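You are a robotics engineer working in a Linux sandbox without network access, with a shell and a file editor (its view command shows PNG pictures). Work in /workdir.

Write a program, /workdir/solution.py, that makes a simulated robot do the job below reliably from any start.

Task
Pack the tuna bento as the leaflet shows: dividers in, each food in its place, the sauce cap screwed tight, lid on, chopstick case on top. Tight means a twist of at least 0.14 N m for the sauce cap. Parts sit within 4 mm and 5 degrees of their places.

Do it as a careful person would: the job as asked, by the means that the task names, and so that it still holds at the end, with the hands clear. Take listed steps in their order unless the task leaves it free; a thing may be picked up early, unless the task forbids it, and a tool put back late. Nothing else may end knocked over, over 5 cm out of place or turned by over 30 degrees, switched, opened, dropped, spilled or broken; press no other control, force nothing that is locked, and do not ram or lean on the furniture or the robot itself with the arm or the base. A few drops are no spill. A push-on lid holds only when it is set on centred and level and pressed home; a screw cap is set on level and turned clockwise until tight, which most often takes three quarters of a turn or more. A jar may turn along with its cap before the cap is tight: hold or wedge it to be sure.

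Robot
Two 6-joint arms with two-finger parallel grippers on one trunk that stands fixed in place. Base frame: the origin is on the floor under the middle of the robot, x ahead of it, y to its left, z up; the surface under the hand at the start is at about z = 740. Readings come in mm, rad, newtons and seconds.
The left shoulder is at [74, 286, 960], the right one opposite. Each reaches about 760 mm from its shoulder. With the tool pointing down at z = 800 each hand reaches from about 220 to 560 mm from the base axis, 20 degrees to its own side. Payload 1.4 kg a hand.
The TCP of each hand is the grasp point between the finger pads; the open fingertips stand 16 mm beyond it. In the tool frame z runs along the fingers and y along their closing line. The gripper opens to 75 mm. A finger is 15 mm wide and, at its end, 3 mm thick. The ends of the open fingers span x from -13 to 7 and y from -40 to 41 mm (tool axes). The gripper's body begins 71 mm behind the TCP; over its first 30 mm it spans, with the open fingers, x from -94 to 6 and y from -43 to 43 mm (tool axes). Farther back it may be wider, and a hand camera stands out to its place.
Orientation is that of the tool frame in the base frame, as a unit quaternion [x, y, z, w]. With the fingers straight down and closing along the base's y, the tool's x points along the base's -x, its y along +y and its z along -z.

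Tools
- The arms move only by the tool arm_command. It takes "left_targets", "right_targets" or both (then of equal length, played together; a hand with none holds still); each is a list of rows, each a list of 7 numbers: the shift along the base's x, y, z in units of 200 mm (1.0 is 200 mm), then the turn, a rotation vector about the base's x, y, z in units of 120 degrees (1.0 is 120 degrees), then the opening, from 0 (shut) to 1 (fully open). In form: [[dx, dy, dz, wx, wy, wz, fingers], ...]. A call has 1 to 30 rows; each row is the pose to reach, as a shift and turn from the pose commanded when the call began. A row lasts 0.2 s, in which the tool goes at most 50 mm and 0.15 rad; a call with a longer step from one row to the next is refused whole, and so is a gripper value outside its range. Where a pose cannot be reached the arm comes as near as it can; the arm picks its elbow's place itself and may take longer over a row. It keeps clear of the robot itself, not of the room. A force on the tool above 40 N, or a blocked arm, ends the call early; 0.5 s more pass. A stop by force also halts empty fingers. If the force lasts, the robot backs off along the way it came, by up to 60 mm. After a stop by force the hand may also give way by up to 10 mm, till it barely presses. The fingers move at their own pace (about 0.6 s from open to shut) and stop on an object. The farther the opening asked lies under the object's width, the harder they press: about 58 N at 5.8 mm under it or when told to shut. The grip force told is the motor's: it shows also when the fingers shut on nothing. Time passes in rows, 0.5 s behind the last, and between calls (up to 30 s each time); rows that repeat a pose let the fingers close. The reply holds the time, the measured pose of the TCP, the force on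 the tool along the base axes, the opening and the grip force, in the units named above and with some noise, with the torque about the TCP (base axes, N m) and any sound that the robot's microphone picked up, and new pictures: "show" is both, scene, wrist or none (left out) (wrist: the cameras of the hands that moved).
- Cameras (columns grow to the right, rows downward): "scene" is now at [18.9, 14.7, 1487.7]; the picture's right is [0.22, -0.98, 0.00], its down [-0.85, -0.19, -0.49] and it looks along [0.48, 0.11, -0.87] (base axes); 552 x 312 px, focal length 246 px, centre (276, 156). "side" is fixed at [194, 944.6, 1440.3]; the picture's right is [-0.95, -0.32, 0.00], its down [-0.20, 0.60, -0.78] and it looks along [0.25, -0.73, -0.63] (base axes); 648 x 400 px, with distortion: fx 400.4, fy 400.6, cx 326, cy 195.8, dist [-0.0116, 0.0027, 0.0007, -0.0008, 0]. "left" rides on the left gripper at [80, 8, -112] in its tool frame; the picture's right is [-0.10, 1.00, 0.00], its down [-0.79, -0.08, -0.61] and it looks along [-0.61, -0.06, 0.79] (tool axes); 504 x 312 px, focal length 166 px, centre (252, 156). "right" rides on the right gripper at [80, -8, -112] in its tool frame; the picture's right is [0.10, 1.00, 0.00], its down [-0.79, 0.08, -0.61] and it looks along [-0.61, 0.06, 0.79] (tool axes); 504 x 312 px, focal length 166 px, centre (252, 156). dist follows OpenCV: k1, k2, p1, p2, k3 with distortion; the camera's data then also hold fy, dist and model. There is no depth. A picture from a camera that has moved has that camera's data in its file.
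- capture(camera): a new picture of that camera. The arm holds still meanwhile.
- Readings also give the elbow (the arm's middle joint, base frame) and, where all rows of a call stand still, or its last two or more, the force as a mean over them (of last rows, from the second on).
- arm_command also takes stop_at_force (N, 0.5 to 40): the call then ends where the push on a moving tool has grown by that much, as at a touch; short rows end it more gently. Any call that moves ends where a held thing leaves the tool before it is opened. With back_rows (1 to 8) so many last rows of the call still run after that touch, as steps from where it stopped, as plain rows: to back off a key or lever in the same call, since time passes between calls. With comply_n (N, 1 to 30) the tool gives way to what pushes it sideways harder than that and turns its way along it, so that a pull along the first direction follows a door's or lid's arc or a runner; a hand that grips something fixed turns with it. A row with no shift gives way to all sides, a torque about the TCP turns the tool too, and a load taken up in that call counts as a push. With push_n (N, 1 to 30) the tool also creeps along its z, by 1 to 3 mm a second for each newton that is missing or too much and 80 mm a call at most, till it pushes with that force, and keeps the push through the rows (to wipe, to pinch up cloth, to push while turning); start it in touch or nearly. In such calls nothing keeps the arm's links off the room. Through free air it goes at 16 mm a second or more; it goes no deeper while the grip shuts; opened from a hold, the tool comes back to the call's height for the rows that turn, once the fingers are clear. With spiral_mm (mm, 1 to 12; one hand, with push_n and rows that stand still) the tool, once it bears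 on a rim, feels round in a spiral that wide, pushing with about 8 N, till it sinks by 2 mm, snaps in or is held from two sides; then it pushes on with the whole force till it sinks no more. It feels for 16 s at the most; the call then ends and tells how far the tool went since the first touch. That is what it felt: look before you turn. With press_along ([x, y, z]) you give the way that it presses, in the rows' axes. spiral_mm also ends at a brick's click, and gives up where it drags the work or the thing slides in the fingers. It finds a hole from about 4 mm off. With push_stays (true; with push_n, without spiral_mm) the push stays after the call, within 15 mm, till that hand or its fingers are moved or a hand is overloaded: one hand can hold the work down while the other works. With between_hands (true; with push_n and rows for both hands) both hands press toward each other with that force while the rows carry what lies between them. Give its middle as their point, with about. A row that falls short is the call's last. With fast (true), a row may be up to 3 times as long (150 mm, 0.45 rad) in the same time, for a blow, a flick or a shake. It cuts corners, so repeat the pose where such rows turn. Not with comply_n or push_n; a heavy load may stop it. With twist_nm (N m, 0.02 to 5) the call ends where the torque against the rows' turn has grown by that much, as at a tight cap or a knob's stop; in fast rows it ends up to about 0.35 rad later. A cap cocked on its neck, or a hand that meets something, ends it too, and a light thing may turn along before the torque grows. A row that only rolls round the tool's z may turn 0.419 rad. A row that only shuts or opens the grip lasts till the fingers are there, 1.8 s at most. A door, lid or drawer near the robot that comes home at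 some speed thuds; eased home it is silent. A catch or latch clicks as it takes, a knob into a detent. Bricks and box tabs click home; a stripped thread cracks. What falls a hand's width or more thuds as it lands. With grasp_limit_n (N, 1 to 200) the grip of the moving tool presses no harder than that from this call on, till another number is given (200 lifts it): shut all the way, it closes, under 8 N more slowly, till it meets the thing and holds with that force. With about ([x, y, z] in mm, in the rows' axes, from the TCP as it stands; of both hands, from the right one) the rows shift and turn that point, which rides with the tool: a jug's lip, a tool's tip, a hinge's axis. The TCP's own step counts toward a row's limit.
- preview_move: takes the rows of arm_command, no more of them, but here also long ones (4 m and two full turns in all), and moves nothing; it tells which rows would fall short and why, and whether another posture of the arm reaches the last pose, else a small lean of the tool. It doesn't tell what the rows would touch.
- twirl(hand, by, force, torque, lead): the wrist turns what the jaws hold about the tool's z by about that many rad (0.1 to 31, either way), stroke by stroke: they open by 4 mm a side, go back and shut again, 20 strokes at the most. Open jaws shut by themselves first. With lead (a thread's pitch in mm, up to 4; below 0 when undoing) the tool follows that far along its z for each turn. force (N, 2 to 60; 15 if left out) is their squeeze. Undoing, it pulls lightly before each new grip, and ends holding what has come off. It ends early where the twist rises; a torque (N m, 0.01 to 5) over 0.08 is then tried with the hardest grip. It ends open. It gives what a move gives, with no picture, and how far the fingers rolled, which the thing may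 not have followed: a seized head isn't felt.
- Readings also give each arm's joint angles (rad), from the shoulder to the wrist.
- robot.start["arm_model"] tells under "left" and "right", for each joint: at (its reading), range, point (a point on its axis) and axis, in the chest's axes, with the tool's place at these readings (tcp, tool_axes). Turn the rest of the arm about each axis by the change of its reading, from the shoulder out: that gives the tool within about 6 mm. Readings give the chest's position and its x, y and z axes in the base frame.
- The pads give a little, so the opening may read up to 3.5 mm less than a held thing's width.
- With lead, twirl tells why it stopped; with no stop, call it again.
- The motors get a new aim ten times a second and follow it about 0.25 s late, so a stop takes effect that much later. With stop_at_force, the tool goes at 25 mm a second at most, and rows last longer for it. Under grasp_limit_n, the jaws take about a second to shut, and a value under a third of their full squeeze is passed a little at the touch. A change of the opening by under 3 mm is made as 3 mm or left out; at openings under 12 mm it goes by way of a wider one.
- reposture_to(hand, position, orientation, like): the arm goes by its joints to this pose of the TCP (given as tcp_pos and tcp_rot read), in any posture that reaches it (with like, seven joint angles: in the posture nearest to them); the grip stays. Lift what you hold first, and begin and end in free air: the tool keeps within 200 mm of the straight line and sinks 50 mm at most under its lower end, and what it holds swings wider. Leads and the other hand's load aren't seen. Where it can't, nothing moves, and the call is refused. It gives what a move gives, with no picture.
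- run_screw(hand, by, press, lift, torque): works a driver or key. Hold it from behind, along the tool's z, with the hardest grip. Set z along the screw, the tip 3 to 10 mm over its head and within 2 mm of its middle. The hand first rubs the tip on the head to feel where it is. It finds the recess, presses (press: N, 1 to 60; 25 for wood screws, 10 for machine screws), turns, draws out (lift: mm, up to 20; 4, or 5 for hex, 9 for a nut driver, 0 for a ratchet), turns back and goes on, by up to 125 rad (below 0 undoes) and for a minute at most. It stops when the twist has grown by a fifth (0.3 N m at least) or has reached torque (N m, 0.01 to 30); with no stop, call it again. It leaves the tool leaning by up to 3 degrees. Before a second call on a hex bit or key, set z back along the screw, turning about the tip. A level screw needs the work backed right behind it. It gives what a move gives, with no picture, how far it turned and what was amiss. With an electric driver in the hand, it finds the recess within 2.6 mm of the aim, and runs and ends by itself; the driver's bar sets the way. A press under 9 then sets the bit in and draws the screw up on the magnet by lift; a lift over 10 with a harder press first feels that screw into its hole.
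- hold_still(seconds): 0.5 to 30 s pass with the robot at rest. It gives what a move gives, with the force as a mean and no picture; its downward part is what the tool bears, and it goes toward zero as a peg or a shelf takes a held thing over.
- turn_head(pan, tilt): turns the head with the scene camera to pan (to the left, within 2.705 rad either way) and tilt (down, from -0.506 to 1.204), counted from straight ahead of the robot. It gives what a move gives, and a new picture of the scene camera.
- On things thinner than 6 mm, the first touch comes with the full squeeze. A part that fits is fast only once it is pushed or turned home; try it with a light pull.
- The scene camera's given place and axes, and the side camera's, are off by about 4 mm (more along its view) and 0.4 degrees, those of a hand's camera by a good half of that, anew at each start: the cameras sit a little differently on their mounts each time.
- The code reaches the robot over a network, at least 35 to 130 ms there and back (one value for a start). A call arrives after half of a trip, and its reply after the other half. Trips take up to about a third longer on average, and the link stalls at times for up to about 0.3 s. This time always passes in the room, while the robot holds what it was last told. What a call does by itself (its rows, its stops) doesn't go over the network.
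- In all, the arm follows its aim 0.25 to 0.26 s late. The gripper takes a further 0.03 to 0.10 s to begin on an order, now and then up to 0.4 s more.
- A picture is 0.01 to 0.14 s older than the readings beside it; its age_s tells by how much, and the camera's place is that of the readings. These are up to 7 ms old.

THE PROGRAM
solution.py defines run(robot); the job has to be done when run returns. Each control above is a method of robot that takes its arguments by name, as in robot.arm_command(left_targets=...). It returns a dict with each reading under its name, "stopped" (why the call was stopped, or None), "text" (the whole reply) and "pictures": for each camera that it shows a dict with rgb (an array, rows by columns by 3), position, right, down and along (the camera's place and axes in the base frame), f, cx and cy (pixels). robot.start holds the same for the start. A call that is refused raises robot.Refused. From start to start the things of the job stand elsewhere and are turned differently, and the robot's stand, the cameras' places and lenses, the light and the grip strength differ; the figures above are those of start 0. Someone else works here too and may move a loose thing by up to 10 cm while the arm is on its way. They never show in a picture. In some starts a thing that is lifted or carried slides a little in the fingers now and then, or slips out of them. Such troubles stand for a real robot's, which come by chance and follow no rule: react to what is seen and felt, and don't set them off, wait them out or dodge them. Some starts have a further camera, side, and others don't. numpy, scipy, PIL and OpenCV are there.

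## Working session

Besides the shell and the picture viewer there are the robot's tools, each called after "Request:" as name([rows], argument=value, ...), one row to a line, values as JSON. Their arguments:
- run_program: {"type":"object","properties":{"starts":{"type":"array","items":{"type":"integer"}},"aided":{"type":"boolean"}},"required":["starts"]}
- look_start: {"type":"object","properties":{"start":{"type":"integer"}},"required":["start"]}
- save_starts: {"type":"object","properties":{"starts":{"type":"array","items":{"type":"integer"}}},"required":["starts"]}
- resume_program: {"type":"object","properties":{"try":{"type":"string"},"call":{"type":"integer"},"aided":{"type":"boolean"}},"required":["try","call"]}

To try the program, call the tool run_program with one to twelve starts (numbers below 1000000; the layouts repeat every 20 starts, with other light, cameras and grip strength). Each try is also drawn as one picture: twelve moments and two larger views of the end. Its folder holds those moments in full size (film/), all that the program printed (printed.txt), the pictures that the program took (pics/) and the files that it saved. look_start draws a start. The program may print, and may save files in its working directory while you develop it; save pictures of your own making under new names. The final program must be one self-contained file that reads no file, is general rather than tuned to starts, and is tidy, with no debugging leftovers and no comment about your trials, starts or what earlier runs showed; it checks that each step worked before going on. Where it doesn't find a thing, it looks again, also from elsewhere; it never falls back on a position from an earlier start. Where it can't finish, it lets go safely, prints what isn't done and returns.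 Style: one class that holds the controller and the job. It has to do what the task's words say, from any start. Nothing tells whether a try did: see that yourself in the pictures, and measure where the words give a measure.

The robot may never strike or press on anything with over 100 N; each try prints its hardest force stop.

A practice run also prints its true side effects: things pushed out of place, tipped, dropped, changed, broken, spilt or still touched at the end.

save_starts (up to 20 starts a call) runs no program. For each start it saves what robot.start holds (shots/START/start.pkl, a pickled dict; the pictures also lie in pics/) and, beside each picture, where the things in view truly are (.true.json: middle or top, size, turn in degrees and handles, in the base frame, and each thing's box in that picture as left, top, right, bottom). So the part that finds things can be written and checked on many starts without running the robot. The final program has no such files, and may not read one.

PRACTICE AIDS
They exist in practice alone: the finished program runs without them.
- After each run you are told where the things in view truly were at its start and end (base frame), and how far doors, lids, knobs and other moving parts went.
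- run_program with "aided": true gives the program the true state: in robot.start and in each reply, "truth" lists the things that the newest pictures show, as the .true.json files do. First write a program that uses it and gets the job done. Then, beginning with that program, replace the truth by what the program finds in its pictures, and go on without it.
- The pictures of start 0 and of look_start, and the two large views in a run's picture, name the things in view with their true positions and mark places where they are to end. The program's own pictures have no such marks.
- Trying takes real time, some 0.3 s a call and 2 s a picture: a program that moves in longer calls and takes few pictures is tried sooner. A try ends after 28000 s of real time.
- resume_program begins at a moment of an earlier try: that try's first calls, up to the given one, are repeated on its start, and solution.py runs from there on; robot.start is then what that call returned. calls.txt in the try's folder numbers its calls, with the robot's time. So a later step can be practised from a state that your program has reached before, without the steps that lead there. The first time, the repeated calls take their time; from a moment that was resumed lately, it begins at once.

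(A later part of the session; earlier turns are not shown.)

View /workdir/tmp/a.png

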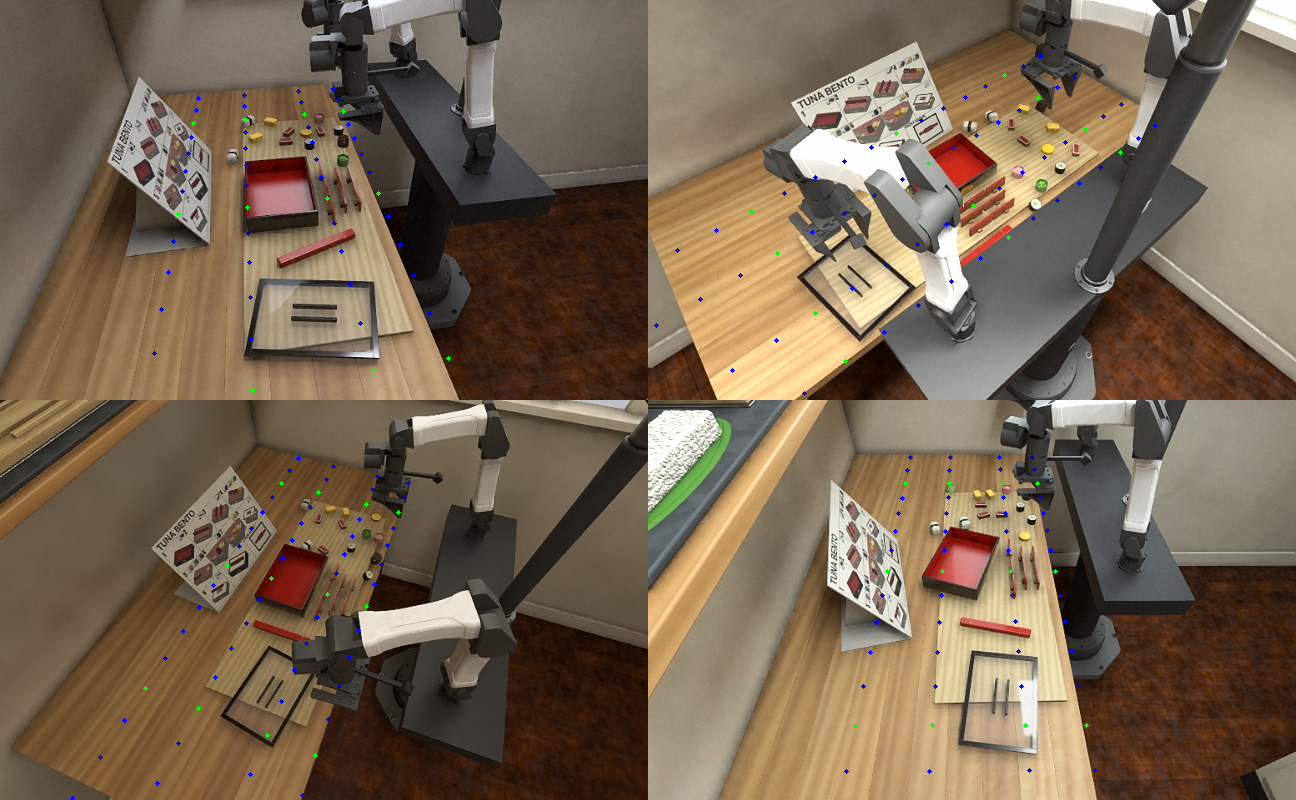

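```bash
cd /workdir && ls -la . src exp tmp | head -100 && wc -l src/* && cat build.sh
```

```text
.:
total 216
drwxr-xr-x 10 agent agent  4096 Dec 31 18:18 .
drwxr-xr-x 22 root  root   4096 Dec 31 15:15 ..
drwxr-xr-x  2 agent agent  4096 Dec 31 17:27 __pycache__
-rwxr-xr-x  1 agent agent   376 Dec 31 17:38 build.sh
-rw-r--r--  1 agent agent  2797 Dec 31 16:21 ctl.py
-rw-r--r--  1 agent agent  4195 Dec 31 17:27 dev.py
drwxr-xr-x  2 agent agent  4096 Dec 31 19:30 exp
-rw-r--r--  1 agent agent  3399 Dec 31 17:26 geo.py
-rw-r--r--  1 agent agent  3679 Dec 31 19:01 harness.py
-rw-r--r--  1 agent agent  1918 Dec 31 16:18 kin.py
-rw-r--r--  1 agent agent 59452 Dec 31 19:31 lib.py
-rw-r--r--  1 agent agent  2546 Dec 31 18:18 mock.py
-rw-r--r--  1 agent agent   566 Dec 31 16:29 mont.py
drwxr-xr-x  2 agent agent  4096 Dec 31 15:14 pics
drwxr-xr-x 40 agent agent  4096 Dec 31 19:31 runs
drwxr-xr-x 22 agent agent  4096 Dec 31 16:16 shots
-rw-r--r--  1 agent agent 64362 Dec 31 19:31 solution.py
drwxr-xr-x  2 agent agent  4096 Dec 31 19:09 src
drwxr-xr-x  3 agent agent  4096 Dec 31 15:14 start0
-rw-r--r--  1 agent agent   737 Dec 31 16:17 summ.py
drwxr-xr-x  3 agent agent  4096 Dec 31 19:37 tmp
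-rw-r--r--  1 agent agent   251 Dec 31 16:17 up.py

exp:
total 36
drwxr-xr-x  2 agent agent 4096 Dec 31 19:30 .
drwxr-xr-x 10 agent agent 4096 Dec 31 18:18 ..
-rw-r--r--  1 agent agent 3654 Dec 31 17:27 data1.py
-rw-r--r--  1 agent agent 3102 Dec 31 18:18 e1.py
-rw-r--r--  1 agent agent 1867 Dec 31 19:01 e2.py
-rw-r--r--  1 agent agent 1371 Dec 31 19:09 e3.py
-rw-r--r--  1 agent agent 1092 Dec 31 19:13 e4.py
-rw-r--r--  1 agent agent 1078 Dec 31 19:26 e5.py
-rw-r--r--  1 agent agent 1151 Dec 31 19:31 e6.py

src:
total 84
drwxr-xr-x  2 agent agent  4096 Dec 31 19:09 .
drwxr-xr-x 10 agent agent  4096 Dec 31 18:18 ..
-rw-r--r--  1 agent agent  2298 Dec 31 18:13 00_head.py
-rw-r--r--  1 agent agent  4818 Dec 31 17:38 05_arm.py
-rw-r--r--  1 agent agent  8287 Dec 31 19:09 10_shapes.py
-rw-r--r--  1 agent agent 11677 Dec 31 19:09 15_vision.py
-rw-r--r--  1 agent agent  2191 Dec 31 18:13 16_room.py
-rw-r--r--  1 agent agent  3338 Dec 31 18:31 17_match.py
-rw-r--r--  1 agent agent  7935 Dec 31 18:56 20_class.py
-rw-r--r--  1 agent agent  5915 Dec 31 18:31 25_track.py
-rw-r--r--  1 agent agent  4002 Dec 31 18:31 27_find.py
-rw-r--r--  1 agent agent  6269 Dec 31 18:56 30_plan.py
-rw-r--r--  1 agent agent  2722 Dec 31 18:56 35_hands.py

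tmp:
total 313552
drwxr-xr-x  3 agent agent      4096 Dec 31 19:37 .
drwxr-xr-x 10 agent agent      4096 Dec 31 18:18 ..
-rw-r--r--  1 agent agent   1634155 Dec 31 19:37 a.png
-rw-r--r--  1 agent agent   2737382 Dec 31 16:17 all0.png
-rw-r--r--  1 agent agent   2560499 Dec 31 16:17 all10.png
-rw-r--r--  1 agent agent      2872 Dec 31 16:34 armerr.py
-rw-r--r--  1 agent agent      3060 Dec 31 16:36 armfit.py
-rw-r--r--  1 agent agent   3335443 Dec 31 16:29 b.png
-rw-r--r--  1 agent agent   3752176 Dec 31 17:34 boxfit.pkl
-rw-r--r--  1 agent agent      1345 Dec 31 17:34 boxfit.py
-rw-r--r--  1 agent agent   1157216 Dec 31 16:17 c.png
-rw-r--r--  1 agent agent      2645 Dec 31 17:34 calfit.py
-rw-r--r--  1 agent agent       614 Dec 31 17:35 calres.py
-rw-r--r--  1 agent agent      1687 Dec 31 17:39 colfit.py
-rw-r--r--  1 agent agent      3684 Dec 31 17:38 colours.py
-rw-r--r--  1 agent agent      1404 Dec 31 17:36 crops.py
-rw-r--r--  1 agent agent       262 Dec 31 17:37 crops2.py
-rw-r--r--  1 agent agent   2008588 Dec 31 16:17 d.png
-rw-r--r--  1 agent agent      1511 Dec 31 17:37 findpc.py
-rw-r--r--  1 agent agent      2799 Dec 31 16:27 fitleaf.py
-rw-r--r--  1 agent agent       288 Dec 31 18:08 heads.py
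-rw-r--r--  1 agent agent      1219 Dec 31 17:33 lag.py
-rw-r--r--  1 agent agent      3059 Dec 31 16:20 leafposes.pkl
-rw-r--r--  1 agent agent       902 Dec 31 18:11 lid2.py
-rw-r--r--  1 agent agent      2260 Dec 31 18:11 lid3.py
-rw-r--r--  1 agent agent       341 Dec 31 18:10 lidv.py
-rw-r--r--  1 agent agent      1077 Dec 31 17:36 mkviews.py
drwxr-xr-x  2 agent agent      4096 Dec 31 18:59 mock
-rw-r--r--  1 agent agent      2048 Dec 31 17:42 o.txt
-rw-r--r--  1 agent agent      1554 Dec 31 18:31 ob.py
-rw-r--r--  1 agent agent      1182 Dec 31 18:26 off.py
-rw-r--r--  1 agent agent    658508 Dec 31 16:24 panel3.png
-rw-r--r--  1 agent agent    678337 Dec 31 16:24 panel4.png
-rw-r--r--  1 agent agent    587632 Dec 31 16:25 panel5.png
-rw-r--r--  1 agent agent    544802 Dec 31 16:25 panel6.png
-rw-r--r--  1 agent agent    674251 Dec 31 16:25 panel7.png
-rw-r--r--  1 agent agent    656401 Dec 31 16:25 panel8.png
-rw-r--r--  1 agent agent      2831 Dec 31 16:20 plan_leaf.py
-rw-r--r--  1 agent agent      1546 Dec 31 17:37 potcap.pkl
-rw-r--r--  1 agent agent  26951712 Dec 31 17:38 px.npy
-rw-r--r--  1 agent agent       594 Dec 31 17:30 show.py
-rw-r--r--  1 agent agent       952 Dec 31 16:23 sr.py
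-rw-r--r--  1 agent agent      2506 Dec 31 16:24 sr2.py
-rw-r--r--  1 agent agent       989 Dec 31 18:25 st.py
   73 src/00_head.py
   99 src/05_arm.py
  142 src/10_shapes.py
  216 src/15_vision.py
   42 src/16_room.py
   64 src/17_match.py
  146 src/20_class.py
  106 src/25_track.py
   60 src/27_find.py
  115 src/30_plan.py
   52 src/35_hands.py
 1115 total
#!/bin/bash
# ./build.sh            -> final solution.py ; ./build.sh exp/NAME.py -> solution.py with dev harness
cd /workdir; cat src/[0-8]*.py > lib.py
if [ -z "$1" ]; then cat lib.py src/90_run.py > solution.py
elif [ "$1" != lib ]; then (echo "import os; os.environ['OMP_NUM_THREADS']=os.environ['OPENBLAS_NUM_THREADS']='1'"; cat lib.py harness.py "$1") > solution.py; fi
```

```bash
cd /workdir && cat src/00_head.py src/05_arm.py src/10_shapes.py
```

```text
"""Packs the tuna bento as its leaflet shows.

The left arm assembles; the right arm hands it the things that lie beyond its reach.  The arms' readings
are a few degrees off, so one Kalman filter estimates their errors together with the places of all things,
from the edges of known shapes in the hand cameras' pictures.  Lengths are in mm, angles in rad.
"""
from types import SimpleNamespace

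import cv2
import numpy as np
from numpy.linalg import inv, norm
from scipy.spatial.transform import Rotation

DEG = np.pi / 180
TABLE_Z, BOARD_Z = 740.0, 750.0
BOARD_HALF = np.array([162.0, 435.5, 5])


# ---------------------------------------------------------------- rigid poses (4 x 4, any leading axes)

def shift(x=0.0, y=0.0, z=0.0):
    out = np.zeros(np.broadcast(x, y, z).shape + (4, 4)) + np.eye(4)
    out[..., 0, 3], out[..., 1, 3], out[..., 2, 3] = x, y, z
    return out


def turn(axis, angle):
    a, b = (axis + 1) % 3, (axis + 2) % 3
    out = np.zeros(np.shape(angle) + (4, 4)) + np.eye(4)
    out[..., a, a] = out[..., b, b] = np.cos(angle)
    out[..., b, a], out[..., a, b] = np.sin(angle), -np.sin(angle)
    return out


def twist(step):
    """The pose for a shift and a rotation vector."""
    step = np.array(step, float)
    out = shift(step[..., 0], step[..., 1], step[..., 2])
    spin = Rotation.from_rotvec(step[..., 3:].reshape(-1, 3))
    out[..., :3, :3] = spin.as_matrix().reshape(step.shape[:-1] + (3, 3))
    return out


def untwist(pose):
    spin = Rotation.from_matrix(pose[..., :3, :3].reshape(-1, 3, 3)).as_rotvec()
    return np.concatenate([pose[..., :3, 3], spin.reshape(pose.shape[:-2] + (3,))], -1)


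def carry(pose, points):
    return points @ np.swapaxes(pose[..., :3, :3], -1, -2) + pose[..., None, :3, 3]


def unit(vectors):
    return vectors / (norm(vectors, axis=-1, keepdims=True) + 1e-9)


def yaw_of(pose):
    return np.arctan2(pose[..., 1, 0] - pose[..., 0, 1], pose[..., 0, 0] + pose[..., 1, 1])


def tilt_of(pose):
    return np.arccos(np.clip(pose[..., 2, 2], -1, 1))


def wrap(angle, period=2 * np.pi):
    return (angle + period / 2) % period - period / 2


def grid(*axes):
    """All combinations of the axes' values, one flat array for each axis."""
    return [values.ravel() for values in np.meshgrid(*axes, indexing='ij')]


# ---------------------------------------------------------------- the arm

SIDE = {'left': 1, 'right': -1}
JOINT_LOW = np.array([-2.0, -1.3, 0.45, -1.47, -1.4, -1.99])
JOINT_HIGH = np.array([2.0, 1.9, 2.9, 1.49, 1.4, 1.99])
FLIP = np.diag([-1.0, 1, -1, 1])
CAMERA_MOUNT = {'left': twist([79.5, 8.0, -111.5, -0.4964, -0.5476, 1.6019]),
                'right': twist([79.5, -7.7, -112.0, -0.5334, -0.4840, 1.4158])}


def links(hand, q):
    """Poses of shoulder, elbow, pitch joint, wrist and tool."""
    q = np.moveaxis(np.asarray(q), -1, 0)
    shoulder = shift(60, 300 * SIDE[hand], 960) @ turn(2, q[0]) @ shift(20)
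    elbow = shoulder @ turn(1, q[1]) @ shift(z=264)
    pitch = elbow @ turn(1, q[2] - np.pi / 2) @ shift(245, 0, 60)
    wrist = pitch @ turn(1, q[3] - np.pi / 2) @ shift(z=-74)
    tool = wrist @ turn(0, q[4]) @ turn(2, q[5]) @ FLIP @ shift(44, 0, 166.3)
    return shoulder, elbow, pitch, wrist, tool


def forward(hand, q):
    return links(hand, q)[-1]


def inverse(hand, tool):
    """Joint angles for a tool pose; one that is too far gives an elbow angle below its range."""
    wrist = shift(-60, -300 * SIDE[hand], -960) @ tool @ shift(-44, 0, -166.3) @ FLIP
    pan = np.arctan2(wrist[..., 1, 3], wrist[..., 0, 3])
    m = turn(2, -pan) @ wrist
    pitch = np.arctan2(m[..., 0, 2], m[..., 2, 2])
    out, up = m[..., 0, 3] - 20 + 74 * np.sin(pitch), m[..., 2, 3] + 74 * np.cos(pitch)
    span, upper, fore = np.hypot(out, up), 264.0, np.hypot(245, 60)
    lift = np.arctan2(out, up) - np.arccos(np.clip((upper**2 + span**2 - fore**2) / (2 * upper * span), -1, 1))
    bend = np.arccos(np.clip((span**2 - upper**2 - fore**2) / (2 * upper * fore), -1, 1)) + np.arctan2(60, 245)
    return np.stack([pan, lift, bend, pitch + np.pi - lift - bend, -np.arcsin(np.clip(m[..., 1, 2], -1, 1)),
                     np.arctan2(m[..., 1, 0], m[..., 1, 1])], -1)


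def joint_margin(q):
    return np.minimum(q - JOINT_LOW, JOINT_HIGH - q).min(-1)


def gravity_load(hand, q):
    """Torque of the arm's own weight on each joint, N m."""
    shoulder, elbow, pitch, _, tool = links(hand, q)
    base = inv(shoulder)
    elbow, pitch, gripper = base @ elbow, base @ pitch, base @ tool @ shift(-34, 0, -116)
    at_pitch = 0.0108 * (gripper - pitch)[..., 0, 3]
    at_elbow = at_pitch + 0.02 * (pitch - elbow)[..., 0, 3]
    none = 0 * at_pitch
    return np.stack([none, at_elbow + 0.032 * elbow[..., 0, 3], at_elbow, at_pitch,
                     -0.0108 * gripper[..., 1, 3], none], -1)


def friction_lag(hand, q):
    """How far each joint comes to rest behind its command."""
    return (np.array([5.5, 6, 6, 10, 14.5, 13]) + np.array([0, 2, 1.3, 0, 0, 0]) * abs(gravity_load(hand, q))) / 1e3


# An arm's errors, six numbers each: joint offset, sag per N m, play, wander, camera mount, arm base.
ERROR_MEAN = DEG * np.array([[0] * 6, [0, 0.03, 0, 0.4, 0.05, 0], [0.16, 0.07, 0.04, 0.04, 0.09, 0.08],
                             [0] * 6, [0] * 6, [0] * 6]).ravel()
ERROR_SPREAD = np.r_[DEG * np.array([1.2, 1.8, 1.8, 2.8, 2.2, 2.5, 0, 0.08, 0.15, 0.3, 0.4, 0]),
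                     DEG * np.array([0.05] * 6 + [0.1, 0.12, 0.14, 0.2, 0.2, 0.2]),
                     [1.6, 1.3, 2.0], [0.25 * DEG] * 3, [2.5, 2.5, 2.0], [0.35 * DEG] * 3]
WANDER = slice(18, 24)


def true_tool(hand, q, slack, errors):
    """The tool's pose at these readings; slack tells at which end of its play each joint stands."""
    offset, sag, play, wander, _, base = np.moveaxis(errors.reshape(errors.shape[:-1] + (6, 6)), -2, 0)
    load = gravity_load(hand, q)
    droop = sag * load + np.array([0, 0, 0, 0.08, 0.08, 0]) * DEG * np.tanh(load / 0.08)
    foot = shift(60, 300 * SIDE[hand], 900)
    return foot @ twist(base) @ inv(foot) @ forward(hand, q + offset + droop - play * slack + wander)


def true_mount(hand, errors):
    return CAMERA_MOUNT[hand] @ twist(errors[..., 24:30])


def finger_points(opening, step):
    """Points on the edges of both fingers, in the tool's frame."""
    height = np.r_[np.arange(0, 48, step), 48, 60, 73, 87]
    front = np.interp(height, [0, 8, 16, 29, 43, 87], [-8, -11, -14, -22, -35, -78])
    rear = np.interp(height, [0, 8, 16], [4, 6, 7])
    thick = np.interp(height, [0, 12, 43, 87], [3, 3.7, 10, 21])
    half = opening / 2 + 0 * height
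    lines = [(front, half), (front, half + 3), ((front + rear) / 2, half + thick), (rear, half + thick), (rear, half)]
    one = np.vstack([np.c_[x, y, 16 - height] for x, y in lines])
    return np.stack([one, one * [1, -1, 1]])


BODY_POINTS = np.vstack([np.c_[tuple(grid(np.linspace(-94, 6, 6), np.linspace(-46, 46, 5), [-71, -101]))],
                         np.c_[tuple(grid([-84, -44, -4], [-40, 0, 40], [-140, -180, -220]))],
                         np.c_[tuple(grid([35, 65, 90, 112], [-30, 0, 30], [-96, -150]))]])


# ---------------------------------------------------------------- shapes

# Colour of each material as brightness, red over green and green over blue (see colour_features, times 100):
# means, spreads and the three correlations.
COLOURS = {
    'board': (0, 3.4, 7.6, 16, 0.7, 0.9, -0.4, -0.3, 0.6),
    'table': (-24, 8.3, 10.1, 18, 1.3, 1.2, -0.6, -0.35, 0.7),
    'floor': (-115, 17, 9, 25, 4, 2, -0.3, -0.2, 0.8),
    'grey': (-45, 0, 0.5, 35, 1.3, 2, -0.2, -0.2, 0.6),
    'red': (-77, 52, 4, 28, 7, 1.2, -0.65, 0, 0.26),
    'black': (-130, 1.5, 6, 40, 2, 4, 0, -0.5, 0.4),
    'brown': (-115, 10, 6, 30, 4.5, 3, -0.7, -0.4, 0.3),
    'flesh': (-45, 28, -0.7, 22, 7, 1.3, -0.85, 0.4, -0.5),
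    'fat': (15, 6, 3.3, 20, 1.8, 1.3, -0.5, -0.3, 0),
    'crust': (-75, 10, 11, 30, 2.8, 2.8, -0.7, -0.8, 0.7),
    'yellow': (-3, 5.5, 21, 26, 2.4, 3.5, -0.78, -0.2, 0.5),
    'white': (15, 0, 2, 22, 0.9, 1.5, -0.37, -0.59, -0.1),
    'green': (-41, -9.7, 19, 30, 4.6, 7, 0.3, -0.41, -0.9),
    'pink': (-10, 11, 0.7, 28, 2.1, 1.5, -0.57, -0.31, -0.16),
}
# Glossy materials mirror what is around them, and so may look like any of several others.
GLOSSY = {'lacquer': ('red', 'flesh', 'pink'), 'lacquer side': ('red', 'flesh', 'brown', 'floor', 'crust'),
          'black lacquer': ('black', 'grey'), 'dark gloss': ('brown', 'floor'), 'glare': ('black', 'grey', 'white')}
MATERIALS = list(COLOURS) + list(GLOSSY) + ['sauce', 'mirror']


def solid(rings, place=np.eye(4), traced=None, posts=True):
    """Faces and edges of a stack of rounded rectangles.

    A ring is (half x, half y, corner radius, z, material up to the next ring).  traced names the rings
    whose edges are to be looked for (all, if left out), and posts says whether those between the rings are.
    """
    angle = (np.arange(4)[:, None] + np.linspace(0, 1, 7)).ravel() * np.pi / 2
    corner = np.repeat([[1, 1], [-1, 1], [-1, -1], [1, -1]], 7, 0)
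    rim = np.c_[np.cos(angle), np.sin(angle)]
    nodes = np.array([carry(place, np.c_[corner * [x - r, y - r] + r * rim, np.full(28, z)])
                      for x, y, r, z, _ in rings])
    after = np.roll(nodes, -1, 1)
    faces = np.stack([nodes[:-1], after[:-1], after[1:], nodes[1:]], 2).reshape(-1, 4, 3)
    index = np.arange(len(faces)).reshape(-1, 28)
    area = norm(np.cross(faces[:, 2] - faces[:, 0], faces[:, 3] - faces[:, 1]), axis=1) / 2
    pairs = [(nodes[k, j], after[k, j], index[k - 1, j], index[k, j])
             for k in traced or range(1, len(rings) - 1) for j in range(28)]
    for k, band in enumerate(index if posts else []):
        wide = [j for j in range(28) if area[band[j]] > 1e-6]
        pairs += [(nodes[k, j], nodes[k + 1, j], band[before], band[j]) for before, j in zip(np.roll(wide, 1), wide)]
    pairs = [pair for pair in pairs if area[list(pair[2:])].min() > 1e-6]
    return SimpleNamespace(faces=faces, area=area, ends=np.array([pair[:2] for pair in pairs]).reshape(-1, 2, 3),
                           sides=np.array([pair[2:] for pair in pairs], int).reshape(-1, 2),
                           material=np.repeat([MATERIALS.index(ring[4]) for ring in rings[:-1]], 28))


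def block(x, y, r, z, material, place=np.eye(4), bevel=0.0):
    """A block of one material about its middle, by its half sizes."""
    wall = [(x, y, r, -z, material), (x, y, r, z - bevel, material)]
    top = [(x - bevel, y - bevel, max(r - bevel, 0), z, material)] if bevel else []
    return solid([(0, 0, 0, -z, material)] + wall + top + [(0, 0, 0, z, material)], place)


def disc(*profile):
    return solid([(r, r, r, z, material) for r, z, material in profile])


def shape(solids, half, period, boxes=None, count=360, lined=False):
    """A thing's looks and bulk.  period is the turn about z after which it looks the same (0: any turn);
    boxes, as (middle, half sizes), stand for it where it hides or blocks something.  Behind the edges of a
    lined shape lies its own lining."""
    start = np.cumsum([0] + [len(part.faces) for part in solids])
    faces, area, material = (np.concatenate([getattr(part, key) for part in solids])
                             for key in ('faces', 'area', 'material'))
    normal = unit(np.cross(faces[:, 2] - faces[:, 0], faces[:, 3] - faces[:, 1]))
    pick = np.searchsorted(np.cumsum(area), (np.arange(count) + 0.5) / count * area.sum())
    u, v = (np.arange(count) * np.array([[0.7549], [0.5698]]) % 1)[..., None]
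    a, b, c, d = np.moveaxis(faces[pick], 1, 0)
    near, far = norm(b - a, axis=1, keepdims=True), norm(c - d, axis=1, keepdims=True)
    v = v * (near + far) / (near + np.sqrt(near**2 + v * (far**2 - near**2)) + 1e-9)
    return SimpleNamespace(
        half=np.array(half, float), period=period, lined=lined, boxes=np.array(boxes or [((0, 0, 0), half)], float),
        normal=normal, middle=faces.mean(1), material=material, ends=np.concatenate([part.ends for part in solids]),
        sides=np.concatenate([part.sides + first for part, first in zip(solids, start)]),
        points=(1 - v) * (a + u * (b - a)) + v * (d + u * (c - d)), face=pick, patch=area.sum() / count)


def frame_boxes(x, y, wall, low, high):
    z, half = (low + high) / 2, (high - low) / 2
    return ([((0, side * (y - wall / 2), z), (x, wall / 2, half)) for side in (-1, 1)]
            + [((side * (x - wall / 2), 0, z), (wall / 2, y, half)) for side in (-1, 1)])


def cup(material):
    return shape([disc((0, -13, material), (16.3, -13, material), (17.5, 13, material), (0, 13, material))],
                 (17.5, 17.5, 13), 0)


def divider(x, y=0, top='lacquer'):
    return solid([(0, 0, 0, -17, top), (x, 2.5, 0, -17, 'lacquer side'), (x, 2.5, 0, 17, top), (0, 0, 0, 17, top)],
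                 shift(y=y), traced=[2])


def lid():
    rings = [(118.6, 83.1, 0, -11), (118.6, 83.1, 0, -5), (123.5, 88, 0, -5), (123.5, 88, 0, -1), (113.7, 78.2, 0, -1)]
    frame = solid([ring + ('black lacquer',) for ring in rings], traced=[2, 3], posts=False)
    rails = [((0, y, 5), (44.5, 1.8, 6)) for y in (-14.7, 14.7)]
    return shape([frame] + [block(x, y, 0, z, 'black lacquer', shift(*middle)) for middle, (x, y, z) in rails],
                 (123.5, 88, 11), np.pi, [((0, 0, -6), (123.5, 88, 5))] + rails, 900)


def rice_ball():
    end = [(0, 0, 0, 24), (7, 6, 5, 24), (12, 11, 8, 22), (14.7, 13.7, 9.5, 18), (15.5, 14.5, 10, 12),
           (14.8, 13.8, 10, 5)]
    rings = [(x, y, r, -z) for x, y, r, z in end] + end[::-1]
    return shape([solid([ring + ('black' if k == 5 else 'white',) for k, ring in enumerate(rings)],
                        turn(0, np.pi / 2))], (15.5, 24, 14.5), np.pi)


FLOOR_Z = -17.5
SHAPES = {
    'box': shape([solid([(123.5, 88, 3, -27.5, 'black'), (123.5, 88, 3, 27.5, 'black'), (119.4, 83.6, 0, 27.5, 'red'),
                         (119.4, 83.6, 0, -17.5, 'red'), (0, 0, 0, -17.5, 'red')], traced=[2], posts=False)],
                 (123.5, 88, 27.5), np.pi,
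                 frame_boxes(123.5, 88, 4, -27.5, 27.5) + [((0, 0, -22.5), (123.5, 88, 5))], 900, True),
    'lid': lid(),
    'long divider': shape([divider(117.5)], (117.5, 2.5, 17), np.pi),
    'short divider': shape([divider(82)], (82, 2.5, 17), np.pi),
    'rack': shape([divider(x, y, 'lacquer side') for x, y in ((117.5, 38), (82, 0), (82, -38))], (117.5, 40, 17),
                  2 * np.pi, count=900),
    'tuna': shape([solid([(0, 0, 0, -8, 'crust'), (11, 22, 2, -8, 'crust'), (11, 22, 2, 8, 'fat'),
                          (7.5, 18.5, 0.5, 8, 'flesh'), (0, 0, 0, 8, 'flesh')])], (11, 22, 8), np.pi),
    'omelette': shape([block(13, 21, 5, 11, 'yellow', bevel=1.5)], (13, 21, 11), np.pi),
    'rice ball': rice_ball(),
    'roll': shape([disc((0, -12, 'black'), (16, -12, 'black'), (16, 12, 'white'), (5.5, 12, 'green'),
                        (0, 12, 'green'))], (16, 16, 12), 0),
    'bean cup': cup('green'),
    'ginger cup': cup('pink'),
    'pot': shape([solid([(r, r, r, z, material) for r, z, material in (
        (0, -14.5, 'sauce'), (17.8, -14.5, 'mirror'), (17.8, 5, 'sauce'), (15.8, 5.5, 'sauce'), (15.8, 14.5, 'sauce'),
        (0, 14.5, 'sauce'))], traced=[2, 4])], (18, 18, 14.5), 0),
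    'cap': shape([block(19.4, 19.4, 19.4, 4.8, 'yellow')], (19.4, 19.4, 4.8), 0),
    'case': shape([block(100, 11, 2, 9, 'lacquer', bevel=1.5)], (100, 11, 9), np.pi),
}
```

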